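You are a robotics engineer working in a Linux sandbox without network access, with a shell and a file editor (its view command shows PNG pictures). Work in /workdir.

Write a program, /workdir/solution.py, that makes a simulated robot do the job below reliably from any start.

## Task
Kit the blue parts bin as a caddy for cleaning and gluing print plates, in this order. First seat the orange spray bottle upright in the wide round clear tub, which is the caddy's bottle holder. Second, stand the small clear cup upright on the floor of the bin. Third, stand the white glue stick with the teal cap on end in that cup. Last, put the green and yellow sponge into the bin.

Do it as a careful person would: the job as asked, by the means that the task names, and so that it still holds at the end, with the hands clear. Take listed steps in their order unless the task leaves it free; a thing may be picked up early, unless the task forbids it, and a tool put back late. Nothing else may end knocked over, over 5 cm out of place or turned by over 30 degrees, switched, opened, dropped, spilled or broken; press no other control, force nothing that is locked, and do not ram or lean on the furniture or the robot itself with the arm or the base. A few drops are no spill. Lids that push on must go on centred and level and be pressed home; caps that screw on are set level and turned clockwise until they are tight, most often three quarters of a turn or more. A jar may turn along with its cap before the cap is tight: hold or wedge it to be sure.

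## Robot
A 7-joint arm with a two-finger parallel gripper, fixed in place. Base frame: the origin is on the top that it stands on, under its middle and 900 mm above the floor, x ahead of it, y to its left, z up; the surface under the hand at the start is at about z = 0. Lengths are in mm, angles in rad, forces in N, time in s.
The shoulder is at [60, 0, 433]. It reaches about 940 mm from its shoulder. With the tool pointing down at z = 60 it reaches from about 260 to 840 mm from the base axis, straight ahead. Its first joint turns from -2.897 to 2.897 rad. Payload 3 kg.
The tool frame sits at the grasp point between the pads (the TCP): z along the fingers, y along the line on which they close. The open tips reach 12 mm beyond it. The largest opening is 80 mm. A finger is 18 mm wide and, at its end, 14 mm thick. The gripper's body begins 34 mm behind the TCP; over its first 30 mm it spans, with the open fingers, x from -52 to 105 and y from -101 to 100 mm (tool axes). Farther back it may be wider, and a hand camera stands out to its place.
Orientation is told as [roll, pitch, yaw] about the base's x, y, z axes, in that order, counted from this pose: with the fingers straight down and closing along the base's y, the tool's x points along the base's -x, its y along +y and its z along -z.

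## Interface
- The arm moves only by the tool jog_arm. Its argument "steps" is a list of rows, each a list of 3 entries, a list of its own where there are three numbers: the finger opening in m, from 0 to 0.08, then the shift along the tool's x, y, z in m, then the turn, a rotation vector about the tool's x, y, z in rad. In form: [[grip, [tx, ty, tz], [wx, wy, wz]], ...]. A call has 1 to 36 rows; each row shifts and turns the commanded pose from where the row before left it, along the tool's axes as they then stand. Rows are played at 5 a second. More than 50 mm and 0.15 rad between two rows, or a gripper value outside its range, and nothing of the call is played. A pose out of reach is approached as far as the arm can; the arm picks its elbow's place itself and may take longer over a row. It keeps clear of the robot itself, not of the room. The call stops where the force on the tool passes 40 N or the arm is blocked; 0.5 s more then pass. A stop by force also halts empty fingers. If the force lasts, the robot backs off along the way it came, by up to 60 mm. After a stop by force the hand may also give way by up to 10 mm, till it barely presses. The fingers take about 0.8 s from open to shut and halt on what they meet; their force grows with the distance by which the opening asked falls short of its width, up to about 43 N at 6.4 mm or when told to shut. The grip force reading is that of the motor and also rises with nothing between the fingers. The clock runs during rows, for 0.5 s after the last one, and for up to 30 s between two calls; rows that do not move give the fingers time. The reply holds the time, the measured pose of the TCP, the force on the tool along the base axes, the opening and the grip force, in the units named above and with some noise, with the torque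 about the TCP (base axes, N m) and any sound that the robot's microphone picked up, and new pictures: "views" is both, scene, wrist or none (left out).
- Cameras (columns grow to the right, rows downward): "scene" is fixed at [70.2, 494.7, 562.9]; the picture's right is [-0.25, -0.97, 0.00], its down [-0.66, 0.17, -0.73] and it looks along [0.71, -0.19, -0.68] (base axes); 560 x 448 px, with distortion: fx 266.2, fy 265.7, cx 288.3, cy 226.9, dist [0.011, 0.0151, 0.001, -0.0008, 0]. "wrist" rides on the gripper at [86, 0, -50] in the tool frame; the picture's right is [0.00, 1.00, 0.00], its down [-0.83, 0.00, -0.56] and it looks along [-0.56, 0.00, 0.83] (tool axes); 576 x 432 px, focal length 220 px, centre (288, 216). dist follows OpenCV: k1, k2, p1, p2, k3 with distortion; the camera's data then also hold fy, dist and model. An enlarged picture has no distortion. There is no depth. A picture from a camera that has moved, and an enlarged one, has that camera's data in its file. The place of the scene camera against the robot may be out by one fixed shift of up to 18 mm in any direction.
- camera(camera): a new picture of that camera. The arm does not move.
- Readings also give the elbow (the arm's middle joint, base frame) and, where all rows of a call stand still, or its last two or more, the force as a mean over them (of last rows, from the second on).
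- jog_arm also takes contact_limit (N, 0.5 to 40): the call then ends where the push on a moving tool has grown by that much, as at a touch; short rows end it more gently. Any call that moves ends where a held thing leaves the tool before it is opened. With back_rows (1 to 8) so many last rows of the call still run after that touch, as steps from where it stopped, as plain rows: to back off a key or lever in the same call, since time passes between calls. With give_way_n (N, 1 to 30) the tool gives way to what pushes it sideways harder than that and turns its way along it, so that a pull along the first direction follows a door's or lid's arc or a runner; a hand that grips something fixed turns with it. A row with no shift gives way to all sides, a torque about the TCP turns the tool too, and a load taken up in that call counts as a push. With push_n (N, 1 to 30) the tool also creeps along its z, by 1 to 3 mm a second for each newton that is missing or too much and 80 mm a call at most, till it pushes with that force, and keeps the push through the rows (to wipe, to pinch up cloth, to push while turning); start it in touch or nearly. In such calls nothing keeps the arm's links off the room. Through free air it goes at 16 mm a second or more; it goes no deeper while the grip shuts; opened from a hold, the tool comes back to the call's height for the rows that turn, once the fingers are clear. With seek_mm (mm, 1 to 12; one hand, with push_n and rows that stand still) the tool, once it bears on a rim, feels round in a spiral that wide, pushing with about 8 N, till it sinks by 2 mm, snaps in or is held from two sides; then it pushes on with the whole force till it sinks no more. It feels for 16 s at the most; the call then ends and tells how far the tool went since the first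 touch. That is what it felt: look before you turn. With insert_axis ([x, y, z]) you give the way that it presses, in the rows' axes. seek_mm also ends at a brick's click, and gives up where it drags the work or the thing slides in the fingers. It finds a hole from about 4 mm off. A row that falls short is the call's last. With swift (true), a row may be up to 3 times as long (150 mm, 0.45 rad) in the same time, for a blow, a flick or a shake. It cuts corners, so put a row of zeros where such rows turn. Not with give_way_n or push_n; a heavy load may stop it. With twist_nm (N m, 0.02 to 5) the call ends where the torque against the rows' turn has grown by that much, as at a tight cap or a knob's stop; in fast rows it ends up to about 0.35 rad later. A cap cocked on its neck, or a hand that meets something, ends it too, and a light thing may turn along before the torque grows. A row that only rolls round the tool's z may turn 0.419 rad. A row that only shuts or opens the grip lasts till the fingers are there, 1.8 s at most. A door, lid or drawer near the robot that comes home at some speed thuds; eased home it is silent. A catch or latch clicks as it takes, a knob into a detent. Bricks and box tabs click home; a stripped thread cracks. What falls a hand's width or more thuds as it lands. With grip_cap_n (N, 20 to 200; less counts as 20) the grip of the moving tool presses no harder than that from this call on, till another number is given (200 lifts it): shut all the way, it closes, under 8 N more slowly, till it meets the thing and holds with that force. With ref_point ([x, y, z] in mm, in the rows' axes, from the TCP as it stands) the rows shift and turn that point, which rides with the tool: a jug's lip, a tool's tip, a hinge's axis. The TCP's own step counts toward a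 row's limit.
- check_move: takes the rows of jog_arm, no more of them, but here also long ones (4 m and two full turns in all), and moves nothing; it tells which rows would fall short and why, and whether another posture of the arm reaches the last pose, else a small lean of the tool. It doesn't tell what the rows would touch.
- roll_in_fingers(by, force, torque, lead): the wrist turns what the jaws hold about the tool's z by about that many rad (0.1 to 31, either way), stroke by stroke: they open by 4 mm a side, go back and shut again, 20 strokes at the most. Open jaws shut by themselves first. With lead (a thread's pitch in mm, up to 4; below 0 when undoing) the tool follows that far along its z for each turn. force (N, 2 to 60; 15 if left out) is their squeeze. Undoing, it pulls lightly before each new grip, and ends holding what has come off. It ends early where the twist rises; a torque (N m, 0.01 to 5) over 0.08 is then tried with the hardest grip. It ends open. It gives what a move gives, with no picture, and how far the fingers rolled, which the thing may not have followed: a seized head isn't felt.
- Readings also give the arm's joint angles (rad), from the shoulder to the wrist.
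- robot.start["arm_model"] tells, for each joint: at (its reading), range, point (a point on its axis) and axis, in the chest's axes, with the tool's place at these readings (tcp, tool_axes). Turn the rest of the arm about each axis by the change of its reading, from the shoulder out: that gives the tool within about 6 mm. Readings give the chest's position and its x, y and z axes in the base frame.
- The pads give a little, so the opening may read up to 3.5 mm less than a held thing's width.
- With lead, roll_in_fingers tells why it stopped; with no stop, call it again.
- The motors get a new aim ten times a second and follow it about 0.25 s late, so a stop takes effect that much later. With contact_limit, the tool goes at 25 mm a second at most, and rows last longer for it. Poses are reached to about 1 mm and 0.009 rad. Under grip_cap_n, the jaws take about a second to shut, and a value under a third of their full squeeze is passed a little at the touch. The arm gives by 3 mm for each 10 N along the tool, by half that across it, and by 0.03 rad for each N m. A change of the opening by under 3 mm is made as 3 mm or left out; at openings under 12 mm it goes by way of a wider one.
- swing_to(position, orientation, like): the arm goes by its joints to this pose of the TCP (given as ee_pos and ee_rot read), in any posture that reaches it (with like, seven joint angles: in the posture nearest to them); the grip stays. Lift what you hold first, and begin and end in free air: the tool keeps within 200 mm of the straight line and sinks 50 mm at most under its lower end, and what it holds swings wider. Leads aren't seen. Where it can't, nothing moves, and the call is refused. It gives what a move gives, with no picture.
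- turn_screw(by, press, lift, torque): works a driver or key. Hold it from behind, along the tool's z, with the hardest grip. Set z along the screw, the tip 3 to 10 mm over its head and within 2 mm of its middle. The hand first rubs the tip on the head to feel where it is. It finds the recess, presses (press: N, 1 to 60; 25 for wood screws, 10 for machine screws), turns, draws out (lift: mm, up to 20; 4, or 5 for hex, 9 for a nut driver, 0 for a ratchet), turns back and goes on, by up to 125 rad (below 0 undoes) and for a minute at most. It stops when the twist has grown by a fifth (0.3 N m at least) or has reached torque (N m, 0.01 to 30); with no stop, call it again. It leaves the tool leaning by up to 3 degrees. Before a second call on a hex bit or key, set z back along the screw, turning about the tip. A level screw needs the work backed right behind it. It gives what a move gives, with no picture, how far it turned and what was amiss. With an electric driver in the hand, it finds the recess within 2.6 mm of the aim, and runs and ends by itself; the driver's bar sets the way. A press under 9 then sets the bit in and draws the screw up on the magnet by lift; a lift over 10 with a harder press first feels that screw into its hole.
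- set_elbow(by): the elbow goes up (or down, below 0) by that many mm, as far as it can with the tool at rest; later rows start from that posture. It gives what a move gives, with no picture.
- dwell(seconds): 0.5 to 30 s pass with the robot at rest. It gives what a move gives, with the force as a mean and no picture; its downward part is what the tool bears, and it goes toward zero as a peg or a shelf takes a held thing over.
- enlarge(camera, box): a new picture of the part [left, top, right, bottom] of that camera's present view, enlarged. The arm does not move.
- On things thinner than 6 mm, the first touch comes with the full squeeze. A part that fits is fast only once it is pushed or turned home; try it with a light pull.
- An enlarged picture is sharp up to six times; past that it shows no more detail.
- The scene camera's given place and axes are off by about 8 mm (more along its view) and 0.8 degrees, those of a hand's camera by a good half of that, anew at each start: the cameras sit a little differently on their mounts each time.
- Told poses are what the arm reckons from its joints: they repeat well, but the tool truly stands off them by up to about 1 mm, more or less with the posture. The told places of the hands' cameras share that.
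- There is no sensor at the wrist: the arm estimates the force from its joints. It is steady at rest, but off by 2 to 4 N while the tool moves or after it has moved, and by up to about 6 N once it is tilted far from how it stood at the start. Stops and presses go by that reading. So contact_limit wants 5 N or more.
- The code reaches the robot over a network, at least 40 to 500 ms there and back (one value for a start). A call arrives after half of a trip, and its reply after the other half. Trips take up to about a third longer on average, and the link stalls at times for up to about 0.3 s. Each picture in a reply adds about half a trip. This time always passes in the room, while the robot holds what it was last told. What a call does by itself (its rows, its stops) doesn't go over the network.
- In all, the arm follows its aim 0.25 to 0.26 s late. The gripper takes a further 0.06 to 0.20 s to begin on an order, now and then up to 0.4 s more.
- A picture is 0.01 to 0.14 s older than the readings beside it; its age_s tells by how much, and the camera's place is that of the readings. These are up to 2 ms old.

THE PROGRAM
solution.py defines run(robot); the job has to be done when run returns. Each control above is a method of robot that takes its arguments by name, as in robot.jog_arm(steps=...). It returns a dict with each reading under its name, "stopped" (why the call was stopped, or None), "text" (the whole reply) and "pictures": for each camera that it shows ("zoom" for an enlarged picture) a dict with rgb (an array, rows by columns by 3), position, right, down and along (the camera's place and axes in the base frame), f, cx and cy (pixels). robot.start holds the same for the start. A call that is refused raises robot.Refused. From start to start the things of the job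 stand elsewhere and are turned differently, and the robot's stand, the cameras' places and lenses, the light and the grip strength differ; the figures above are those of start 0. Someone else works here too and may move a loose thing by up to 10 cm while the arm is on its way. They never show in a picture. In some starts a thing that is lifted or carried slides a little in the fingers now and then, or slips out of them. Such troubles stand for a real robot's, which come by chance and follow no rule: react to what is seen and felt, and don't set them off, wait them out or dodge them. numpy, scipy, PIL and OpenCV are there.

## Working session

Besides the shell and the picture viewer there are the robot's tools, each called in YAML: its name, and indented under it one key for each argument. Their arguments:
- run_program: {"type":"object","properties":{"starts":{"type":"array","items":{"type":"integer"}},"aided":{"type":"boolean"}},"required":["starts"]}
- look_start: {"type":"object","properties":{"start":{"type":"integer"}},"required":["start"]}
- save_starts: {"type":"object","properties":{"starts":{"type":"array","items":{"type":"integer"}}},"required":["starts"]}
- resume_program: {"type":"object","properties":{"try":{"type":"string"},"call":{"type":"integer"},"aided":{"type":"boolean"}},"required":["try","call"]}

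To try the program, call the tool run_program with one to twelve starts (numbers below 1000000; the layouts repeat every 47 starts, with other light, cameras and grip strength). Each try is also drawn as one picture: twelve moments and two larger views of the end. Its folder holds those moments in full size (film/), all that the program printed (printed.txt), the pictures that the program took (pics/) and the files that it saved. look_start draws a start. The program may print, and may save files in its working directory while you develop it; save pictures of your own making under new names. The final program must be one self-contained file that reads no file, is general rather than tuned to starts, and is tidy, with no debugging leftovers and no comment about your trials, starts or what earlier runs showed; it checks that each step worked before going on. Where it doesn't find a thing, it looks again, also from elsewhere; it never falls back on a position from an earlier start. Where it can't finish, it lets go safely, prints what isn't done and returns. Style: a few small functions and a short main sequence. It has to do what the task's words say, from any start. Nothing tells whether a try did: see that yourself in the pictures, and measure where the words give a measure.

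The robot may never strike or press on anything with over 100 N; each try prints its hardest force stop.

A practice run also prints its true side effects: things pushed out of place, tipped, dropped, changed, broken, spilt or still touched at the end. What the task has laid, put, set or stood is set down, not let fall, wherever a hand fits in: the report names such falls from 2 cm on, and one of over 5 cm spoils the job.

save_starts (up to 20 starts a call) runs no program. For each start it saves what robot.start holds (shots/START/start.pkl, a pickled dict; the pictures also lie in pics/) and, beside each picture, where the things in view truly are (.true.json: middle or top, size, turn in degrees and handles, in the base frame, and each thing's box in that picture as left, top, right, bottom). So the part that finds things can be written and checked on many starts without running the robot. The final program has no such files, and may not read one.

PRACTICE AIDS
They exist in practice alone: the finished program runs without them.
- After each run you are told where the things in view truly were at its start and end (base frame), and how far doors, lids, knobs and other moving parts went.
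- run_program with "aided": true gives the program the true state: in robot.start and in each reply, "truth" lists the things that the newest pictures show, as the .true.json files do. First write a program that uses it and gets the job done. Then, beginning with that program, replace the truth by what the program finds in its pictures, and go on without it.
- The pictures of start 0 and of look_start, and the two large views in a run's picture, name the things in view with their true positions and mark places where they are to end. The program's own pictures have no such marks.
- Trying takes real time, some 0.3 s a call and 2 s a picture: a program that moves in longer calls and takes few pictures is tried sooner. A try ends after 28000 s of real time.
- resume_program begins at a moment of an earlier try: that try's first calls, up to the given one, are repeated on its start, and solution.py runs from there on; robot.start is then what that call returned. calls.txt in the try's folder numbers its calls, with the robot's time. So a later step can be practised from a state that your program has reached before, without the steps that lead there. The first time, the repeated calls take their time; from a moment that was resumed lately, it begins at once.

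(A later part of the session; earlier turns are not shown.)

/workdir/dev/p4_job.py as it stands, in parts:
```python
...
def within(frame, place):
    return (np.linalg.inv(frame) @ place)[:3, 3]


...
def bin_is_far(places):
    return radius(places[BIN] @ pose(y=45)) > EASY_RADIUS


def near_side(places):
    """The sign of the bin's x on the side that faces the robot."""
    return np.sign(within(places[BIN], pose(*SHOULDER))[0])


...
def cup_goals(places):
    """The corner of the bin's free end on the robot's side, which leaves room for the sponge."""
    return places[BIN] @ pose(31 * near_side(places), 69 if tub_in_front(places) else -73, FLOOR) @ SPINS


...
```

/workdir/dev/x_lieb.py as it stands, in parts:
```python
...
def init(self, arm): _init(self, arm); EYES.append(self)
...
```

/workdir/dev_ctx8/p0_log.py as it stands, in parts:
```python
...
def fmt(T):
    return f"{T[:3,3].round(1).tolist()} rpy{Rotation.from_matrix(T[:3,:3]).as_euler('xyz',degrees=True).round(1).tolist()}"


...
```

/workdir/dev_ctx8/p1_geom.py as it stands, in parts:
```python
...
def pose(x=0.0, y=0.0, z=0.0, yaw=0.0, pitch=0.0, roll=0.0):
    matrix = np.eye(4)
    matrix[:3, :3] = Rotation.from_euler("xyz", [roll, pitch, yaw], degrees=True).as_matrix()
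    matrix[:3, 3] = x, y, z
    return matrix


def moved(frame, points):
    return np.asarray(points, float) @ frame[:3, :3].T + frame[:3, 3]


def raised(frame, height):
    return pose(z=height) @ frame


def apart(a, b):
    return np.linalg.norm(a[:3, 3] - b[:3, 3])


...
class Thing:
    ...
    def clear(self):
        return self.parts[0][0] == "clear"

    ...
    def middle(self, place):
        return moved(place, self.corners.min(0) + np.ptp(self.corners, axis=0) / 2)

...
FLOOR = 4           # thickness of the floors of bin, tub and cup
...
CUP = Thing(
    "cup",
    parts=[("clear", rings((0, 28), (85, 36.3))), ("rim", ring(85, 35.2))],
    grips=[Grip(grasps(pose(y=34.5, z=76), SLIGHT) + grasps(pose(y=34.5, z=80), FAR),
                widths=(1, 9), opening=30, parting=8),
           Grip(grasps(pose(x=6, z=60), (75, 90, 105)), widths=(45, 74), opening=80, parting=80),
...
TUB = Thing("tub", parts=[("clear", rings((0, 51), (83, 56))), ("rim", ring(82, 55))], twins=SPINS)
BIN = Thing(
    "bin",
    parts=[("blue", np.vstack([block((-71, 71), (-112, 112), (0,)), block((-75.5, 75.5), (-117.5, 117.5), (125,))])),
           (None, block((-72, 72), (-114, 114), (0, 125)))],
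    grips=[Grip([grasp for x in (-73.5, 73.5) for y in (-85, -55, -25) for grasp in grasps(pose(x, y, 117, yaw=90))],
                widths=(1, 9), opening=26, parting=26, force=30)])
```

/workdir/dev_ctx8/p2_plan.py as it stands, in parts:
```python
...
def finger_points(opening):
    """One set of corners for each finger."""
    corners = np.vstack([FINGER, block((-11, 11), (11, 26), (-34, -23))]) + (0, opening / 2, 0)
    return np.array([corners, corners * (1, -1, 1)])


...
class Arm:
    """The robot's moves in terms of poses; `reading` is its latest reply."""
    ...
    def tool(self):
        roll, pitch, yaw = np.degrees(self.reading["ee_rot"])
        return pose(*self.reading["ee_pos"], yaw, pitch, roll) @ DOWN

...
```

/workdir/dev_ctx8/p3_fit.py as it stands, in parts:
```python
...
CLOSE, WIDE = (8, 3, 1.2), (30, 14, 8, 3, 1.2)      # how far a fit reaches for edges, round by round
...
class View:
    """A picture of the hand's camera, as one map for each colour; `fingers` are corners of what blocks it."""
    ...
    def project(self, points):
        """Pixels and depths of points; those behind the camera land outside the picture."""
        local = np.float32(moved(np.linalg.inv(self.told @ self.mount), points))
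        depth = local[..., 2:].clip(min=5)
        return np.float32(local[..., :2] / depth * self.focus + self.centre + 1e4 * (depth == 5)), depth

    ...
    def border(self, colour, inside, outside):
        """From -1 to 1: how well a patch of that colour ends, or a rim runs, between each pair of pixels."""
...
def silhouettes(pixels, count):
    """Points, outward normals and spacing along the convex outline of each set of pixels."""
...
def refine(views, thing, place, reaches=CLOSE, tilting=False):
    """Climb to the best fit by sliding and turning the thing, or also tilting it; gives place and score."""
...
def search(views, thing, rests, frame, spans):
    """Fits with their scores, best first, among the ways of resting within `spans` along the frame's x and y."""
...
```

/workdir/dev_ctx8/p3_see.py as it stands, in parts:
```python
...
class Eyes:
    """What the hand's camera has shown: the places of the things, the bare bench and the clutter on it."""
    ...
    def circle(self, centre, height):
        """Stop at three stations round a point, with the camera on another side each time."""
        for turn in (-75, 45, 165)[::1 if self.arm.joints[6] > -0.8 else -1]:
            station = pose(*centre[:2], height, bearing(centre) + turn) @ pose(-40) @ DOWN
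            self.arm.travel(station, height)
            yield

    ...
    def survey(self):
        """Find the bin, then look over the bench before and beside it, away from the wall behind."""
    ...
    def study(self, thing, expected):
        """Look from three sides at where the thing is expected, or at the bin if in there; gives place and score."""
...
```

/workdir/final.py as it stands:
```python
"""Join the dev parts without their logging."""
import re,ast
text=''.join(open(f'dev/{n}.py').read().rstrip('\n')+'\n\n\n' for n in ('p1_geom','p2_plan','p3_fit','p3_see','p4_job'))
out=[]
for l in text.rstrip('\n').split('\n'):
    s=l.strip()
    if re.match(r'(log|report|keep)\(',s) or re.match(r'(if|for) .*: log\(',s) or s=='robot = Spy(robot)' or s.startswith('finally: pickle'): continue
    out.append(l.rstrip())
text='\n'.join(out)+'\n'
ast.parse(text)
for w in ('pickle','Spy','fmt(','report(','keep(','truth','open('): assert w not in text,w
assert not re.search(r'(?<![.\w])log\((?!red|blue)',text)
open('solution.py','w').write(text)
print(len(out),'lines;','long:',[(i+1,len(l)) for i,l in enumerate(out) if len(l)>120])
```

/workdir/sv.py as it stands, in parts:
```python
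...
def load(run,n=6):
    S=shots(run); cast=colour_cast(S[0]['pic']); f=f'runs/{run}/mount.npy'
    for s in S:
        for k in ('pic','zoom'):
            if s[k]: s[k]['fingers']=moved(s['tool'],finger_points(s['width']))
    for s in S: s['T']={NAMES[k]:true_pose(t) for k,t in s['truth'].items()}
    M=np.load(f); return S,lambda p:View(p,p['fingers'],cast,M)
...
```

```bash
cd /workdir && python final.py && grep -E "^(see|plan|GRIP|set down|END|bin|SLID|LOST|BLOCK)" runs/058_start1111/log.txt | cut -c1-170
```

```text
1145 lines; long: []
bin [808.7, 392.5, 0.0] rpy[0.0, 0.0, -44.2] [0.53]
bin [817.7, 394.9, 0.0] rpy[0.0, 0.0, -44.6] [0.75]
bin [815.9, 387.1, 0.0] rpy[0.0, 0.0, -44.8] [0.77]
see #13 survey spray bottle 0.36 [592.3, 696.6, 0.0] rpy[0.0, 0.0, -1.4] err [1.8, -1.6, 0.0] yaw 0.6
see #13 survey cup 0.63 [464.6, 433.3, 0.0] rpy[0.0, 0.0, 4.7] err [2.6, -0.7, 0.0]
see #13 survey glue stick 0.59 [284.4, 156.8, 0.0] rpy[0.0, 0.0, 26.0] err [2.4, -1.2, 0.0]
see #13 survey sponge 0.50 [597.8, 390.9, 16.5] rpy[0.0, 0.0, 154.7] err [2.8, -1.1, 0.5] yaw 0.4
see #16 study bin 0.53 [815.0, 386.8, 0.0] rpy[0.0, 0.0, -45.1] err [2.0, -2.2, 0.0] yaw -0.1
see #16 study tub 0.51 [779.7, 349.3, 4.0] rpy[0.0, 0.0, 23.0] err [1.7, -4.7, 0.0]
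see #18 confirm bin 0.61 [815.6, 387.7, 0.0] rpy[0.0, 0.0, -45.1] err [2.6, -1.3, 0.0] yaw -0.1
see #19 confirm bin 0.53 [816.7, 387.2, 0.0] rpy[0.0, 0.0, -45.9] err [3.7, -1.8, 0.0] yaw -0.9
GRIP bin 3.0 34.3
see #22 study bin 0.52 [780.2, 358.1, 0.0] rpy[0.0, 0.0, -45.6] err [2.2, -1.9, 0.0] yaw 0.4
see #22 study tub 0.42 [747.1, 323.2, 4.0] rpy[0.0, 0.0, 17.0] err [0.1, -0.8, 0.0]
see #22 near by tub 0.45 [748.6, 321.3, 4.0] rpy[0.0, 0.0, 4.3] err [1.6, -2.7, 0.0]
plan spray bottle take 2.0 leave 1.1 direct 7.6 26
see #23 confirm spray bottle 0.53 [586.4, 696.6, 0.0] rpy[0.0, 0.0, 0.1] err [-4.1, -1.4, 0.0] yaw 2.1
see #24 confirm spray bottle 0.49 [585.5, 696.5, -0.0] rpy[0.0, 0.0, -5.3] err [-5.1, -2.2, 0.0] yaw -3.3
GRIP spray bottle 23.9 39.2
see #25 sag spray bottle 0.43 [586.1, 696.5, -1.5] rpy[0.1, -0.3, -5.3] err [-4.0, 0.8, -1.4] yaw -0.3 2.0
see #26 sag spray bottle 0.41 [586.1, 696.5, 39.0] rpy[0.1, -0.3, -5.3] err [-4.0, -0.2, -1.9] yaw -0.3 3.5
set down spray bottle [372.4, 384.4, 204.0] rpy[180.0, 60.0, 45.0] short by -3 room [44.5 47.5]
see #29 study spray bottle 0.45 [350.2, 361.9, 0.0] rpy[0.0, 0.0, -136.1] err [1.8, -1.3, 0.0] yaw -1.1
plan spray bottle take 1.0 leave 1.1 direct 2.1 12
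see #30 confirm spray bottle 0.48 [356.4, 368.9, 0.0] rpy[0.0, 0.0, -134.4] err [8.2, 5.5, 0.0] yaw 0.6
see #33 study spray bottle 0.46 [350.2, 361.9, 0.0] rpy[0.0, 0.0, -135.9] err [1.8, -1.3, 0.0] yaw -0.9
plan spray bottle take 1.0 leave 1.1 direct 2.1 13
see #34 confirm spray bottle 0.66 [351.9, 364.4, 0.0] rpy[0.0, 0.0, -134.0] err [3.6, 1.1, 0.0] yaw 1.0
see #35 confirm spray bottle 0.74 [352.7, 365.2, 0.0] rpy[0.0, 0.0, -135.2] err [4.4, 1.9, 0.0] yaw -0.2
GRIP spray bottle 24.0 39.0
see #36 sag spray bottle 0.76 [352.6, 366.2, 2.0] rpy[-0.1, 0.1, -135.6] err [3.3, 2.6, 2.0] yaw 0.4 -2.5
see #37 sag spray bottle 0.74 [352.6, 366.2, 44.0] rpy[-0.1, 0.1, -135.6] err [3.3, 2.6, 2.0] yaw 0.4 -2.5
set down spray bottle [747.1, 323.2, 213.0] rpy[180.0, -18.0, 14.4] short by -3 room [80.7 83.3]
see #40 study bin 0.47 [780.7, 358.3, 0.0] rpy[0.0, 0.0, -45.6] err [2.7, -1.7, 0.0] yaw 0.4
see #40 study tub 0.34 [809.4, 372.6, 4.0] rpy[0.0, 0.0, 14.5] err [1.4, -2.4, 0.0]
see #40 study spray bottle 0.46 [805.4, 377.7, 8.0] rpy[0.0, 0.0, 15.4] err [0.6, -2.3, 0.0] yaw 0.4
plan cup take 1.0 leave 2.6 direct 3.6 1
see #41 confirm cup 0.70 [464.0, 434.2, 0.0] rpy[0.0, 0.0, 4.3] err [2.0, 0.2, 0.0]
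see #42 confirm cup 0.06 [475.9, 428.6, 0.0] rpy[0.0, 0.0, -0.1] err [-49.1, -82.4, 0.0]
see #45 study cup 0.01 [454.2, 442.6, 0.0] rpy[0.0, 0.0, 13.8] err [-70.8, -68.4, 0.0]
see #45 near by cup 0.71 [527.3, 509.8, 0.0] rpy[0.0, 0.0, -18.7] err [2.3, -1.2, 0.0]
see #45 tilted cup 0.72 [527.6, 510.7, 2.0] rpy[1.5, -0.1, -9.1] err [2.3, -1.4, 2.0]
see #45 tilted cup 0.24 [524.0, 475.9, 22.4] rpy[-39.2, -65.4, -54.4] err [3.4, 4.8, -6.4]
see #45 tilted cup 0.22 [547.5, 489.9, 2.0] rpy[-25.1, -74.8, -11.0] err [-10.5, 3.7, -30.4]
plan cup take 1.0 leave 2.6 direct 3.6 1
see #46 confirm cup 0.67 [526.5, 510.9, 0.0] rpy[0.0, 0.0, -17.2] err [1.5, -0.1, 0.0]
see #47 confirm cup 0.58 [526.2, 511.0, 0.0] rpy[0.0, 0.0, -12.2] err [1.2, -0.0, 0.0]
GRIP cup 3.7 19.5
see #48 sag cup 0.60 [525.9, 511.8, -2.2] rpy[-0.1, 0.2, -12.4] err [-2.9, -0.1, -1.2] tilt 3 5.0
see #49 sag cup 0.53 [525.9, 511.8, 26.8] rpy[-0.1, 0.2, -12.4] err [-2.9, 0.9, 1.8] tilt 5 8.0
set down cup [731.0, 304.7, 80.0] rpy[-180.0, 0.0, -135.6] short by 13 room [-14.   7.]
see #52 study bin 0.47 [780.2, 358.0, 0.0] rpy[0.0, 0.0, -45.6] err [1.2, -2.0, 0.0] yaw 0.4
see #52 study spray bottle 0.46 [805.4, 377.8, 8.0] rpy[0.0, 0.0, 15.0] err [0.6, -2.3, 0.0] yaw -0.0
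see #52 study tub 0.42 [809.5, 372.5, 4.0] rpy[0.0, 0.0, 24.1] err [1.5, -2.5, 0.0]
see #52 study cup 0.35 [710.2, 325.2, 4.0] rpy[0.0, 0.0, -54.4] err [1.2, -3.8, 0.0]
see #52 near by cup 0.35 [710.2, 325.3, 4.0] rpy[0.0, 0.0, -9.1] err [1.2, -3.7, 0.0]
see #52 tilted cup 0.40 [695.2, 322.1, 9.9] rpy[-1.9, 12.7, 8.5] err [-4.7, -4.2, 4.8]
see #52 tilted cup 0.33 [749.6, 327.4, 19.7] rpy[-75.3, -72.1, -149.8] err [70.2, -31.9, -23.5]
see #52 tilted cup 0.33 [749.7, 327.1, 17.0] rpy[-71.8, -75.2, -153.5] err [70.2, -32.3, -26.1]
plan glue stick take 1.1 leave 2.5 direct 3.7 3
see #53 confirm glue stick 0.83 [283.9, 156.7, 0.0] rpy[0.0, 0.0, 27.2] err [1.9, -1.3, 0.0]
see #54 confirm glue stick 0.83 [283.6, 156.7, 0.0] rpy[0.0, 0.0, 37.4] err [1.6, -1.3, 0.0]
GRIP glue stick 24.5 23.9
see #55 sag glue stick 0.81 [283.4, 156.7, -1.7] rpy[-0.2, -0.1, 37.2] err [1.3, 0.7, -1.7] 2.0
see #56 sag glue stick 0.86 [283.4, 156.7, 24.3] rpy[-0.2, -0.1, 37.2] err [1.3, 0.7, -1.7] 2.0
set down glue stick [710.2, 325.2, 96.0] rpy[-180.0, 5.0, -120.0] short by 7 room [6.  7.3]
see #59 study bin 0.46 [780.3, 357.9, 0.0] rpy[0.0, 0.0, -45.6] err [1.3, -2.1, 0.0] yaw 0.4
see #59 study spray bottle 0.45 [805.1, 377.6, 8.0] rpy[0.0, 0.0, 15.0] err [0.4, -2.5, 0.0] yaw -0.0
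see #59 study cup 0.36 [710.2, 325.1, 4.0] rpy[0.0, 0.0, -69.7] err [1.2, -3.9, 0.0]
see #59 study tub 0.41 [809.4, 372.4, 4.0] rpy[0.0, 0.0, 27.5] err [1.4, -2.6, 0.0]
see #59 study glue stick 0.62 [711.7, 324.9, 8.0] rpy[0.0, 0.0, -104.4] err [1.7, -2.1, -0.0]
plan sponge take 1.0 leave 24.4 direct inf 0
see #60 confirm sponge 0.74 [595.3, 390.4, 16.5] rpy[0.0, 0.0, 154.3] err [0.3, -1.6, 0.5] yaw -0.0
see #61 confirm sponge 0.79 [595.8, 390.7, 16.5] rpy[0.0, 0.0, 154.3] err [0.8, -1.3, 0.5] yaw -0.0
GRIP sponge 42.0 5.6
see #62 sag sponge 0.39 [596.8, 391.4, 18.9] rpy[-0.2, -0.4, 154.4] err [1.8, -0.6, 2.9] yaw -4.2 -2.5
see #63 sag sponge 0.44 [596.8, 391.4, 41.9] rpy[-0.2, -0.4, 154.4] err [1.8, 0.4, 1.9] yaw -3.4 0.5
set down sponge [496.2, 360.8, 78.0] rpy[-180.0, -80.0, -75.0] short by -3 room [97.8 97.9]
see #66 study sponge 0.57 [496.9, 353.0, 48.0] rpy[-76.0, -90.0, 0.0] err [0.9, -1.0, 0.0] yaw -1.6
plan sponge take 1.0 leave 24.4 direct 25.4 29
see #67 confirm sponge 0.62 [498.8, 354.0, 48.0] rpy[-73.5, -90.0, 0.0] err [2.8, -0.0, 0.0] yaw 0.9
see #68 confirm sponge 0.71 [499.1, 354.0, 48.0] rpy[-74.3, -90.0, 0.0] err [3.1, -0.0, 0.0] yaw 0.1
GRIP sponge 18.3 5.8
see #69 sag sponge 0.41 [499.6, 354.2, 48.5] rpy[-0.0, -89.9, -74.3] err [3.6, 0.2, 1.5] yaw 0.1 -1.0
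see #70 sag sponge 0.46 [499.6, 354.2, 74.5] rpy[-0.0, -89.9, -74.3] err [3.6, 0.2, 1.5] yaw 0.4 -1.0
set down sponge [769.9, 309.1, 91.0] rpy[180.0, 0.0, -120.6] short by 17 room [-5.7 -1.1]
BLOCKED sponge
set down sponge [515.5, 358.6, 87.0] rpy[180.0, 0.0, -164.3] short by -3 room [79.  79.1]
see #73 study bin 0.49 [780.3, 358.1, 0.0] rpy[0.0, 0.0, -45.6] err [1.3, -1.9, 0.0] yaw 0.4
see #73 study spray bottle 0.45 [805.4, 377.8, 8.0] rpy[0.0, 0.0, 15.2] err [-0.4, -2.3, 0.0] yaw 0.2
see #73 study cup 0.37 [710.0, 325.4, 4.0] rpy[0.0, 0.0, -68.8] err [1.0, -3.6, 0.0]
see #73 study glue stick 0.62 [711.6, 325.1, 8.0] rpy[0.0, 0.0, -110.5] err [1.6, -1.9, 0.0]
see #73 study tub 0.45 [809.5, 372.9, 4.0] rpy[0.0, 0.0, 23.6] err [1.5, -2.1, 0.0]
see #73 near by tub 0.43 [809.6, 373.0, 4.0] rpy[0.0, 0.0, -13.1] err [1.6, -2.0, 0.0]
see #76 study sponge 0.57 [495.6, 353.3, 48.0] rpy[-76.8, -90.0, 0.0] err [0.5, -1.7, 0.0] yaw -2.4
plan sponge take 1.0 leave 22.9 direct 23.9 42
see #77 confirm sponge 0.67 [494.7, 353.8, 48.0] rpy[-74.3, -90.0, 0.0] err [-0.3, -1.2, 0.0] yaw 0.1
see #78 confirm sponge 0.62 [495.6, 353.8, 48.0] rpy[-74.5, -90.0, 0.0] err [0.6, -1.2, 0.0] yaw -0.0
GRIP sponge 18.9 5.6
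see #79 sag sponge 0.60 [495.8, 353.6, 47.8] rpy[90.0, -89.9, -164.4] err [0.8, -0.4, 0.8] yaw 0.0 0.5
see #80 sag sponge 0.61 [495.8, 353.6, 72.3] rpy[90.0, -89.9, -164.4] err [0.8, -0.4, -0.7] yaw -0.8 2.0
set down sponge [762.9, 302.6, 91.0] rpy[-180.0, 0.0, -105.6] short by 17 room [-3.   0.8]
see #83 study bin 0.50 [781.3, 357.5, 0.0] rpy[0.0, 0.0, -45.3] err [2.3, -2.5, 0.0] yaw -0.3
see #83 study spray bottle 0.46 [805.4, 377.2, 8.0] rpy[0.0, 0.0, 15.2] err [-0.4, -2.9, 0.0] yaw 0.2
see #83 study cup 0.39 [710.2, 324.3, 4.0] rpy[0.0, 0.0, -57.6] err [0.2, -3.7, 0.0]
see #83 study glue stick 0.64 [712.5, 324.4, 8.0] rpy[0.0, 0.0, -104.7] err [1.5, -1.6, -0.0]
see #83 study tub 0.40 [810.1, 372.4, 4.0] rpy[0.0, 0.0, 27.6] err [1.1, -2.6, 0.0]
see #83 study sponge 0.55 [764.7, 285.1, 52.0] rpy[169.0, -90.0, 0.0] err [3.7, -2.9, 0.0] yaw -0.2
END bin [0.0, 0.0, 0.0] rpy[0.0, 0.0, -0.0]
END spray bottle [2.9, 30.9, 8.0] rpy[0.0, 0.0, 60.6]
END cup [-26.4, -73.9, 4.0] rpy[0.0, 0.0, -12.3]
END glue stick [-24.9, -72.1, 8.0] rpy[0.0, 0.0, -59.4]
END sponge [39.8, -62.7, 52.0] rpy[-145.7, -90.0, 0.0]
END tub [9.6, 31.0, 4.0] rpy[0.0, 0.0, 72.9]
```

```bash
cd /workdir && nproc && free -g | head -2 && cat runs/057_start1111/pics/000_wrist.json; echo; cat runs/057_start1111/pics/241_zoom.json; echo; cat shots/30/pics/000_wrist.json; echo; python - <<'EOF'
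import pickle
s=pickle.load(open('/workdir/shots/30/start.pkl','rb')); print({k:v for k,v in s.items() if k in('ee_pos','ee_rot','joint angles','width')}); print(s['pictures']['wrist'].keys(), s['pictures']['scene'].keys())
EOF
ls shots | wc -l; cat runs/057_start1111/pics/000_scene.json; ls -d runs/0[3-5]*_start1* | wc -l
```

```text
2
               total        used        free      shared  buff/cache   available
Mem:               3           0           3           0           0           3
{"position": [387.5, 108.2, 462.1], "right": [0.0006, 1.0, -0.0015], "down": [0.8257, 0.0002, 0.5642], "along": [0.5642, -0.0016, -0.8257], "f": 220.4, "cx": 288.0, "cy": 216.0, "age_s": 0.084}
{"position": [697.2, 453.0, 350.1], "right": [0.7515, 0.6597, -0.0018], "down": [0.5471, -0.6216, 0.5607], "along": [0.3688, -0.4223, -0.8281], "f": 468.5, "cx": 291.2, "cy": 298.9, "age_s": 0.098}
{"position": [-21.1, 429.9, 414.1], "right": [-0.0015, 1.0, -0.0001], "down": [0.8264, 0.0012, 0.563], "along": [0.563, 0.0007, -0.8264], "f": 220.4, "cx": 288.0, "cy": 216.0, "age_s": 0.016}
{'ee_pos': [64.1, 429.7, 364.0], 'ee_rot': [0.0, 0.0, 0.0], 'width': 80.0, 'joint angles': [1.051, -0.302, 0.508, 2.545, 0.188, 0.871, 1.417]}
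dict_keys(['position', 'right', 'down', 'along', 'f', 'cx', 'cy', 'age_s', 'rgb']) dict_keys(['position', 'right', 'down', 'along', 'f', 'cx', 'cy', 'fy', 'dist', 'model', 'age_s', 'rgb'])
147
{"position": [236.8, -486.1, 723.9], "right": [0.6363, -0.7715, 0.0], "down": [-0.4968, -0.4097, -0.7651], "along": [0.5902, 0.4868, -0.644], "f": 276.6, "cx": 288.3, "cy": 226.9, "fy": 276.2, "dist": [0.011, 0.0151, 0.001, -0.0008, 0], "model": "radial", "age_s": 0.091}95
```

```bash
cd /workdir && cat > replay.py <<'EOF'
"""replay.py OUTDIR RUN...: feed a past try's pictures to the dev build with an ideal arm; logs to OUTDIR/RUN.txt"""
import sys, os, glob, json, pickle, numpy as np, cv2
os.environ['OMP_NUM_THREADS']='1'; cv2.setNumThreads(1)
src=''.join(open(f'/workdir/dev/{n}.py').read() for n in ('p1_geom','p0_log','p2_plan','p3_fit','p3_see','p4_job'))
M={'__name__':'sol'}; import types; mod=types.ModuleType('sol'); sys.modules['sol']=mod; exec(compile(src,'sol','exec'),mod.__dict__); M=mod.__dict__
from scipy.spatial.transform import Rotation
CAM=np.eye(4); a=np.array([-0.563,0,0.8264]); CAM[:3]=np.c_[[0,1,0],np.cross(a,[0,1,0]),a,[85.2,0,-50]]
def load(f):
    j=json.load(open(f)); j['rgb']=cv2.imread(f[:-5]+'.png')[...,::-1].copy(); return j
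def tool_of(j):
    t=np.eye(4); t[:3]=np.c_[j['right'],j['down'],j['along'],j['position']]; t=t@np.linalg.inv(CAM)
    t[:3,:3]=Rotation.from_matrix(t[:3,:3]).as_matrix(); return t
class End(Exception): pass
class Fake:
    class Refused(Exception): pass
    def __init__(s, run):
        d=f'/workdir/runs/{run}/pics/'
        s.files=[f for f in sorted(glob.glob(d+'*.json')) if not os.path.basename(f).startswith('000')]
        w=load(d+'000_wrist.json'); s.tool=tool_of(w); s.width=80; s.ff=0; s.arm=None
        s.start=dict(s.read(),pictures=dict(wrist=w,scene=load(d+'000_scene.json')))
    def read(s):
        R=s.tool[:3,:3]@np.linalg.inv(M['DOWN'][:3,:3])
        q=[0,0,0,0,0,0,float(M['posture'](s.tool[None])[2][0,2])]
        return {'ee_pos':s.tool[:3,3].tolist(),'ee_rot':Rotation.from_matrix(R).as_euler('xyz').tolist(),'width':s.width,'finger_force':s.ff,'joint angles':q,'stopped':None,'text':'','time':0,'force':[0,0,0]}
    def jog_arm(s, steps, **k):
        for g,t,w in steps:
            T=np.eye(4); T[:3,:3]=Rotation.from_rotvec(w).as_matrix(); T[:3,3]=np.array(t)*1000; s.tool=s.tool@T
        grip=s.arm.grip
        s.width,s.ff=(np.mean(grip.widths)*0.8 if grip.closed else np.mean(grip.widths),20) if grip else (g*1000,0)
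        return s.read()
    def set_elbow(s, by): return s.read()
    def pic(s, kind):
        if not s.files: raise End('out of pictures')
        f=s.files.pop(0); n=os.path.basename(f)[:-5]
        if kind not in n: raise End('wanted '+kind+' got '+n)
        j=load(f); t=tool_of(j); s.name=n
        d=np.linalg.norm(t[:3,3]-s.tool[:3,3]); M['log']('pic',n,f'{d:.0f}')
        s.tool=t; s.arm.reading=s.read()
        return {'pictures':{kind:j}}
    def camera(s, camera): return s.pic('wrist')
    def enlarge(s, camera, box): return s.pic('zoom')
def go(run,out):
    os.makedirs(out,exist_ok=True); os.chdir(out)
    if os.path.exists('log.txt'): os.remove('log.txt')
    f=Fake(run); init=M['Arm'].__init__
    def hook(self,robot): init(self,robot); f.arm=self
    M['Arm'].__init__=hook; M['SHOTS'].clear(); M['Spy']=lambda r:r
    cases=[]; study=M['Eyes'].study
    def spy(self,thing,expected):
        before={t.name:p.copy() for t,p in self.places.items()}; files=list(f.files[:3])
        r=study(self,thing,expected)
        cases.append(dict(thing=thing.name,expected=expected.copy(),places=before,files=files,mount=self.mount,cast=self.cast,width=f.width,result=r)); return r
    M['Eyes'].study=spy
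    try: M['run'](f); M['log']('LEFT',len(f.files))
    except End as e: M['log']('DIVERGED',e)
    M['Arm'].__init__=init; M['Eyes'].study=study
    os.rename('log.txt',f'../{run}.txt'); pickle.dump(cases,open(f'../{run}.pkl','wb'))
if __name__=='__main__':
    for run in sys.argv[2:]: go(run,f'/workdir/{sys.argv[1]}/w{os.getpid()}')
EOF
time OMP_NUM_THREADS=1 OPENBLAS_NUM_THREADS=1 python replay.py rp 057_start1111 && grep -E "^(see|plan|GRIP|set down|END|SLID|LOST|BLOCK|LEFT|DIV)" rp/057_start1111.txt | cut -c1-120 | sed -n '28,90p'
```

```text
real	0m37.413s
user	0m36.356s
sys	0m0.722s
```

```bash
cd /workdir && grep -v "^jog" rp/057_start1111.txt | cut -c1-140 | tail -40
```

```text
   jog 2 {} t=0 p=[570.8646278108192, 697.4691177426558, 207.9999999999999] r=[-1.214306433183765e-17, -0.9599310885968813, -0.0277408312693
GRIP spray bottle 24.5 20
pic 129_wrist 13
see #2 sag spray bottle 0.38 [584.9, 697.1, 1.0] rpy[-0.0, 0.0, -1.6]  -1.0
   jog 6 {} t=0 p=[558.0763003272831, 697.5517714405868, 245.84504600012588] r=[-0.0013912369806226357, -1.0490096453949826, -0.088468996543
pic 131_wrist 1
see #2 sag spray bottle 0.43 [584.9, 697.1, 43.0] rpy[-0.0, 0.0, -1.6]  -1.0
set down spray bottle [733.8, 315.4, 216.0] rpy[-180.0, 55.0, -149.7] short by -3 room [45.6 47.3]
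   carry heights [86, 86, 70, 42, 42, 42, 42, 42, 42, 42, 83, 108, 110, 163, 165, 167, 167, 167, 167, 167, 167, 167, 167, 167, 167, 167]
   jog 32 {} t=0 p=[719.4324979330083, 386.90551001118564, 375.52629315625757] r=[-0.0010529621509501041, -0.9767382292350127, 0.41707126986
   jog 7 {} t=0 p=[733.8372293383383, 315.3809506028918, 375.0101821834028] r=[-2.7755575615628914e-16, -0.9599310885968814, 0.5281354529352
   jog 13 {'contact_limit': 14} t=0 p=[733.837229338338, 315.3809506028915, 254.9999999999996] r=[5.551115123125783e-17, -0.9599310885968813
   jog 14 {'contact_limit': 8} t=0 p=[733.8372293383377, 315.380950602892, 212.99999999999986] r=[-2.220446049250313e-16, -0.959931088596881
   jog 22 {} t=0 p=[790.7917032462065, 372.8545513251126, 217.99999999999892] r=[-4.440892098500626e-16, -0.9599310885968814, 0.528135452935
   jog 3 {'contact_limit': 8} t=0 p=[790.7917032462063, 372.85455132511265, 209.99999999999918] r=[-4.440892098500626e-16, -0.95993108859688
   jog 1 {'grip_cap_n': 200} t=0 p=[790.7917032462063, 372.85455132511265, 209.99999999999918] r=[-4.440892098500626e-16, -0.959931088596881
   jog 2 {} t=0 p=[790.7917032462063, 372.85455132511265, 209.99999999999918] r=[-4.440892098500626e-16, -0.9599310885968814, 0.528135452935
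   jog 6 {} t=0 p=[758.9523550178526, 354.2789948190237, 235.81093963579607] r=[-5.551115123125783e-16, -0.9599310885968814, 0.5281354529352
   jog 32 {} t=0 p=[754.6634596869148, 387.0214714357531, 300.00000000000006] r=[-4.440892098500626e-16, -0.06793970182498121, -0.7489875895
   jog 6 {} t=0 p=[754.275291946892, 389.5243577093896, 299.99999999999994] r=[1.1102230246251565e-16, 4.440892098500626e-16, -0.84626135249
   jog 1 {} t=0 p=[754.2752919468917, 389.5243577093895, 300.0] r=[0.0, -2.220446049250313e-16, -0.8462613524996229] F=[0, 0, 0] w=44.0 ff=0
pic 148_zoom 372
   jog 32 {} t=0 p=[735.8352278825103, 337.0943098466286, 300.0080033034306] r=[2.792423172703895e-05, 0.0003788784345635232, 1.453632692576
   jog 7 {} t=0 p=[768.1030697311223, 321.6362691993283, 299.9999999999999] r=[1.1102230246251565e-16, 2.220446049250313e-16, 1.248133749893
   jog 1 {} t=0 p=[768.1030697311227, 321.6362691993282, 300.0] r=[0.0, 0.0, 1.2481337498935718] F=[0, 0, 0] w=44.0 ff=0 q=[0.0, 0.0, 0.0, 0
pic 153_zoom 414
   jog 29 {} t=0 p=[772.6375956678761, 344.65801251527876, 300.0000000000001] r=[-2.220446049250313e-16, -2.220446049250313e-16, -2.94065645
   jog 2 {} t=0 p=[772.6375956678764, 344.658012515279, 300.0] r=[0.0, 0.0, -2.9406564548928187] F=[0, 0, 0] w=44.0 ff=0 q=[0.0, 0.0, 0.0, 0
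pic 157_zoom 462
see #2 study bin 0.18 [778.2, 371.8, 0.0] rpy[0.0, 0.0, -38.4] 
see #2 study tub 0.00 [802.9, 379.9, 4.0] rpy[0.0, 0.0, 34.5] 
see #2 study spray bottle 0.00 [802.9, 379.9, 8.0] rpy[0.0, 0.0, 30.3] 
      search spray bottle [([664.0, 227.0, 4.0], np.float64(0.0)), ([665.0, 228.0, 4.0], np.float64(0.0)), ([740.0, 244.0, 30.0], np.float64
see #2 near by spray bottle 0.00 [664.0, 226.9, 4.0] rpy[0.0, 0.0, -88.1] 
see #2 tilted spray bottle 0.00 [664.0, 226.9, 4.0] rpy[0.0, 0.0, -88.1] 
see #2 tilted spray bottle 0.00 [649.8, 241.5, 12.3] rpy[7.6, -9.0, 89.9] 
see #2 tilted spray bottle -0.00 [734.0, 221.3, 65.8] rpy[102.4, 1.4, -111.4] 
   jog 15 {} t=0 p=[373.52568939195635, 199.58342396146463, 379.99999999999994] r=[0.0, 0.0, -0.8462613524996234] F=[0, 0, 0] w=44.0 ff=0 q=
   jog 1 {} t=0 p=[373.5256893919564, 199.58342396146492, 380.0] r=[0.0, 0.0, -0.8462613524996228] F=[0, 0, 0] w=44.0 ff=0 q=[0.0, 0.0, 0.0,
DIVERGED wanted wrist got 165_zoom
```

```bash
cd /workdir && cat > triples.py <<'EOF'
"""triples.py RUN...: survey from saved pictures, then keep the bin triples with the bin's place (tp/RUN.pkl)"""
import sys, os, pickle
from replay import *
globals().update({k:v for k,v in M.items() if not k.startswith('__') and k not in('load','log')})
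def view_of(f,cast,mount,width=44):
    j=load(f); return View(j,moved(tool_of(j),finger_points(width)),cast,mount)
def prep(run):
    f=Fake(run); arm=Arm(f); f.arm=arm; eyes=Eyes(arm); M['log']=lambda *a:None; M['SHOTS'].clear()
    try: eyes.survey()
    except End as e: print(run,'survey diverged',e)
    files=sorted(glob.glob(f'/workdir/runs/{run}/pics/*.json')); js=[json.load(open(x)) for x in files]
    hi=[('zoom' in x and abs(j['position'][2]-350)<4 and abs(j['along'][2]+0.826)<0.02) for x,j in zip(files,js)]
    triples=[]; i=0
    while i<len(files)-2:
        if all(hi[i:i+3]):
            c=np.mean([j['position'][:2] for j in js[i:i+3]],0)
            if np.hypot(*(c-eyes.places[BIN][:2,3]))<95: triples.append(files[i:i+3])
            i+=3
        else: i+=1
    os.makedirs('/workdir/tp',exist_ok=True)
    pickle.dump(dict(mount=eyes.mount,cast=eyes.cast,places={t.name:p for t,p in eyes.places.items()},triples=triples),open(f'/workdir/tp/{run}.pkl','wb'))
    print(run,len(triples),flush=True)
if __name__=='__main__':
    os.makedirs('/tmp/w',exist_ok=True); os.chdir('/tmp/w')
    for run in sys.argv[1:]: prep(run)
EOF
export OMP_NUM_THREADS=1 OPENBLAS_NUM_THREADS=1
ls -d runs/04[4-9]_start1* runs/057_start1* | xargs -n1 basename > /tmp/runs.txt; wc -l /tmp/runs.txt
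(tac /tmp/runs.txt | timeout 570 xargs -P2 -n 7 python triples.py) 2>&1 | paste -s | fold -w 200
```

```text
55 /tmp/runs.txt
057_start1066 5	057_start1111 12	049_start1065 5	057_start1072 5	049_start1064 6	057_start1071 5	049_start1063 6	057_start1070 5	049_start1061 6	057_start1069 5	049_start1060 5	057_start1068 5	
049_start1059 5	057_start1067 5	049_start1057 5	048_start1050 5	049_start1056 5	048_start1049 3	049_start1055 5	048_start1048 5	048_start1054 5	048_start1047 5	048_start1053 5	047_start1046 5	048_star
t1052 5	047_start1045 5	048_start1051 6	047_start1044 5	047_start1043 5	046_start1036 6	047_start1042 5	046_start1035 5	047_start1041 5	046_start1034 5	047_start1040 5	046_start1033 5
```

```bash
cd /workdir && export OMP_NUM_THREADS=1 OPENBLAS_NUM_THREADS=1
cat > ev_cup.py <<'EOF'
import sys
from triples import *
os.chdir('/tmp/w'); M['log']=lambda *a:None
def lean(p): return np.degrees(np.arccos(min(p[2,2],1)))
def bin_at(views,d):
    b=d['places']['bin']; pl={BIN:b}
    starts=[b]+([b@pose(6*near_side(pl),-45)] if bin_is_far(pl) else [])
    return max((refine(views,BIN,s,WIDE) for s in starts),key=lambda f:f[1])
for run in sys.argv[1:]:
    d=pickle.load(open(f'/workdir/tp/{run}.pkl','rb')); far=bin_is_far({BIN:d['places']['bin']})
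    k=3 if far else 2
    if len(d['triples'])<=k: continue
    views=[view_of(f,d['cast'],d['mount'],8) for f in d['triples'][k]]
    b,bs=bin_at(views,d); pl={BIN:b,TUB:b@pose(y=30 if far else -50)}
    e=cup_goals(pl)[0]; p,s=refine(views,CUP,e)
    out=f"{run} {'far' if far else '   '} bin {bs:.2f} exp {s:.2f} {within(e,p)[:2].round()}"
    fits=search(views,CUP,[raised(r,FLOOR) for r in CUP.rests],pose(*b[:3,3]),(130,130))
    q,t=refine(views,CUP,fits[0][0],CLOSE[1:]); out+=f" near {t:.2f} d{apart(p,q):.0f} l{lean(q):.0f} |"
    for fit in fits[:3]:
        q,t=refine(views,CUP,fit[0],WIDE[1:],True); out+=f" {t-s:+.2f} d{np.linalg.norm(CUP.middle(p)-CUP.middle(q)):.0f} l{lean(q):.0f} z{q[2,3]:.0f};"
    print(out,flush=True)
EOF
(for r in $(cat /tmp/runs.txt); do [ -f tp/$r.pkl ] || echo $r; done | xargs python triples.py > /tmp/tr2.log 2>&1 &) ; timeout 560 python ev_cup.py $(ls tp | sed 's/.pkl//' | tac)
```

```text
057_start1111 far bin 0.47 exp 0.30 [ 5. -2.] near 0.30 d0 l0 | +0.05 d10 l10 z1; +0.05 d81 l83 z13; -0.02 d21 l88 z37;
057_start1072     bin 0.55 exp 0.53 [3. 0.] near 0.52 d0 l0 | +0.01 d3 l2 z7; -0.26 d13 l72 z40; -0.32 d160 l89 z39;
057_start1071     bin 0.51 exp 0.51 [ 2. -0.] near 0.50 d0 l0 | -0.02 d9 l13 z6; -0.27 d11 l87 z52; -0.34 d30 l97 z34;
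057_start1070     bin 0.54 exp 0.55 [-2.  1.] near 0.54 d0 l0 | +0.06 d4 l2 z7; -0.29 d255 l106 z23; -0.21 d248 l76 z13;
057_start1069     bin 0.58 exp 0.59 [ 2. -3.] near 0.59 d0 l0 | -0.02 d6 l6 z5; -0.24 d228 l94 z49; -0.26 d242 l86 z27;
057_start1068     bin 0.52 exp 0.54 [ 3. -0.] near 0.54 d0 l0 | +0.03 d3 l4 z7; -0.11 d258 l62 z-27; -0.24 d191 l88 z-13;
057_start1067     bin 0.53 exp 0.55 [ 4. -2.] near 0.54 d0 l0 | -0.01 d4 l2 z8; -0.08 d249 l63 z-16; -0.17 d229 l94 z48;
057_start1066     bin 0.57 exp 0.52 [ 4. -2.] near 0.52 d0 l0 | -0.01 d3 l4 z7; -0.26 d19 l84 z31; -0.30 d212 l7 z6;
049_start1065     bin 0.57 exp 0.53 [ 3. -3.] near 0.54 d0 l0 | +0.01 d4 l2 z8; -0.34 d156 l80 z43; -0.29 d221 l13 z13;
049_start1064 far bin 0.49 exp 0.41 [ 1. -0.] near 0.42 d1 l0 | +0.05 d8 l11 z8; -0.15 d104 l85 z30; -0.20 d13 l102 z54;
049_start1063 far bin 0.53 exp 0.48 [-0.  0.] near 0.48 d0 l0 | +0.03 d1 l5 z3; -0.22 d77 l81 z30; -0.25 d12 l79 z28;
049_start1061 far bin 0.51 exp 0.44 [1. 0.] near 0.43 d2 l0 | +0.09 d4 l7 z5; -0.19 d77 l90 z38; -0.21 d148 l2 z-0;
049_start1060     bin 0.56 exp 0.54 [ 1. -4.] near 0.53 d3 l0 | +0.00 d2 l6 z5; -0.25 d46 l76 z33; -0.33 d232 l22 z8;
049_start1059     bin 0.56 exp 0.56 [ 1. -0.] near 0.56 d0 l0 | +0.02 d3 l2 z6; -0.19 d229 l93 z51; -0.29 d16 l88 z36;
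049_start1057     bin 0.56 exp 0.49 [ 4. -2.] near 0.50 d0 l0 | -0.03 d7 l7 z9; -0.23 d145 l88 z11; -0.28 d155 l17 z3;
049_start1056     bin 0.57 exp 0.52 [ 2. -1.] near 0.53 d3 l0 | +0.01 d4 l5 z4; -0.30 d35 l81 z20; -0.32 d169 l85 z24;
049_start1055     bin 0.51 exp 0.60 [ 2. -4.] near 0.59 d2 l0 | +0.01 d4 l4 z7; -0.42 d48 l81 z36; -0.41 d24 l92 z35;
048_start1054     bin 0.56 exp 0.47 [ 3. -2.] near 0.47 d0 l0 | -0.01 d4 l4 z6; -0.20 d161 l97 z40; -0.19 d160 l93 z30;
048_start1053     bin 0.62 exp 0.54 [ 1. -1.] near 0.54 d0 l0 | +0.01 d5 l7 z5; -0.28 d156 l89 z51; -0.25 d10 l79 z33;
048_start1052     bin 0.48 exp 0.56 [4. 1.] near 0.57 d0 l0 | +0.01 d4 l4 z2; -0.32 d24 l87 z30; -0.33 d48 l57 z-12;
048_start1051 far bin 0.54 exp 0.09 [-30.   6.] near 0.50 d137 l0 | +0.43 d138 l2 z6; +0.21 d200 l30 z24; +0.21 d175 l82 z24;
048_start1050     bin 0.51 exp 0.50 [ 1. -2.] near 0.50 d1 l0 | +0.04 d2 l2 z5; -0.23 d180 l96 z42; -0.25 d155 l92 z59;
048_start1048     bin 0.54 exp 0.53 [ 2. -1.] near 0.55 d2 l0 | -0.00 d4 l5 z6; -0.22 d182 l92 z37; -0.26 d40 l86 z47;
048_start1047     bin 0.49 exp 0.58 [ 4. -1.] near 0.59 d0 l0 | +0.02 d1 l1 z5; -0.25 d183 l90 z36; -0.29 d168 l75 z19;
047_start1046     bin 0.47 exp 0.52 [ 2. -4.] near 0.52 d1 l0 | +0.02 d3 l1 z7; -0.24 d137 l64 z6; -0.24 d259 l6 z3;
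047_start1045     bin 0.56 exp 0.54 [ 1. -1.] near 0.53 d2 l0 | +0.05 d4 l2 z7; -0.16 d192 l90 z18; -0.36 d149 l19 z-2;
047_start1044     bin 0.57 exp 0.52 [-1. -2.] near 0.53 d3 l0 | +0.03 d4 l6 z7; -0.17 d246 l78 z22; -0.26 d16 l86 z32;
047_start1043     bin 0.61 exp 0.57 [ 1. -1.] near 0.56 d0 l0 | +0.04 d4 l4 z7; -0.29 d170 l75 z14; -0.32 d47 l90 z45;
047_start1042     bin 0.54 exp 0.57 [ 3. -2.] near 0.57 d0 l0 | -0.04 d7 l9 z5; -0.29 d12 l79 z32; -0.37 d22 l86 z35;
047_start1041     bin 0.58 exp 0.47 [ 2. -2.] near 0.45 d0 l0 | +0.01 d6 l9 z6; -0.22 d84 l91 z31; -0.19 d81 l80 z22;
047_start1040     bin 0.56 exp 0.53 [4. 2.] near 0.56 d2 l0 | +0.02 d4 l0 z7; -0.15 d186 l93 z32; -0.22 d49 l75 z31;
046_start1036 far bin 0.51 exp 0.47 [1. 1.] near 0.47 d0 l0 | +0.06 d7 l10 z7; -0.12 d107 l88 z30; -0.13 d98 l89 z30;
046_start1035     bin 0.58 exp 0.57 [ 2. -2.] near 0.57 d1 l0 | -0.01 d4 l2 z8; -0.34 d239 l87 z37; -0.34 d14 l86 z34;
046_start1034     bin 0.57 exp 0.49 [1. 2.] near 0.49 d0 l0 | +0.01 d5 l5 z8; -0.26 d10 l79 z42; -0.31 d206 l66 z24;
046_start1033     bin 0.49 exp 0.53 [ 3. -0.] near 0.52 d0 l0 | +0.02 d6 l8 z5; -0.28 d13 l84 z51; -0.36 d177 l94 z54;
```

```bash
cd /workdir && export OMP_NUM_THREADS=1 OPENBLAS_NUM_THREADS=1
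cat > vis_cup.py <<'EOF'
import sys
from triples import *
os.chdir('/tmp/w'); M['log']=lambda *a:None
def bin_at(views,d):
    b=d['places']['bin']; pl={BIN:b}
    starts=[b]+([b@pose(6*near_side(pl),-45)] if bin_is_far(pl) else [])
    return max((refine(views,BIN,s,WIDE) for s in starts),key=lambda f:f[1])
rows=[]
for run in sys.argv[1:]:
    d=pickle.load(open(f'/workdir/tp/{run}.pkl','rb')); far=bin_is_far({BIN:d['places']['bin']})
    files=d['triples'][3 if far else 2]
    views=[view_of(f,d['cast'],d['mount'],8) for f in files]
    b,bs=bin_at(views,d); pl={BIN:b,TUB:b@pose(y=30 if far else -50)}
    p,s=refine(views,CUP,cup_goals(pl)[0]); print(run,fmt(p),s); t=[]
    for f,v in zip(files,views):
        im=cv2.imread(f[:-5]+'.png'); px=v.project(moved(p,CUP.corners))[0]; c=px.mean(0); h=np.ptp(px,axis=0).max()*0.65; k=400/(2*h)
        A=np.array([[k,0,-k*(c[0]-h)],[0,k,-k*(c[1]-h)]]); o=cv2.warpAffine(im,A,(400,400),flags=cv2.INTER_CUBIC); txt=''
        for colour,corners in CUP.parts:
            pix,dep=v.project(moved(p,corners)[None]); sc=v.focus/dep.mean(1); pts,nor,sp=silhouettes(pix,60)
            off=np.array([0.35,1])[:,None,None,None]*nor*(2.5*sc[...,None]+0.5); st=v.border(colour,pts-off,pts+off).mean(0)[0]
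            txt+=f'{colour} {st.mean():.2f} '
            for q,e in zip(pts[0],st):
                q=(A@[*q,1]).astype(int); col=(0,255,0) if e>0.4 else (0,255,255) if e>0 else (0,0,255)
                cv2.circle(o,tuple(map(int,q)),3 if colour=='clear' else 1,col,1)
        cv2.putText(o,run[4:]+' '+txt,(4,16),0,0.5,(255,255,255),1); t.append(o)
    rows.append(np.hstack(t))
cv2.imwrite('/tmp/vc.png',np.vstack(rows))
EOF
python vis_cup.py 057_start1111 049_start1064 057_start1070; cat /tmp/tr2.log | paste -s
```

```text
057_start1111 [709.1, 324.5, 4.0] rpy[0.0, 0.0, -38.6] 0.29751475554979934
049_start1064 [702.1, 333.3, 4.0] rpy[0.0, 0.0, -32.0] 0.413179588473571
057_start1070 [733.9, 356.7, 4.0] rpy[0.0, 0.0, -44.9] 0.5474623286774909
044_start1019 5	044_start1020 5	044_start1021 5	044_start1022 5
```

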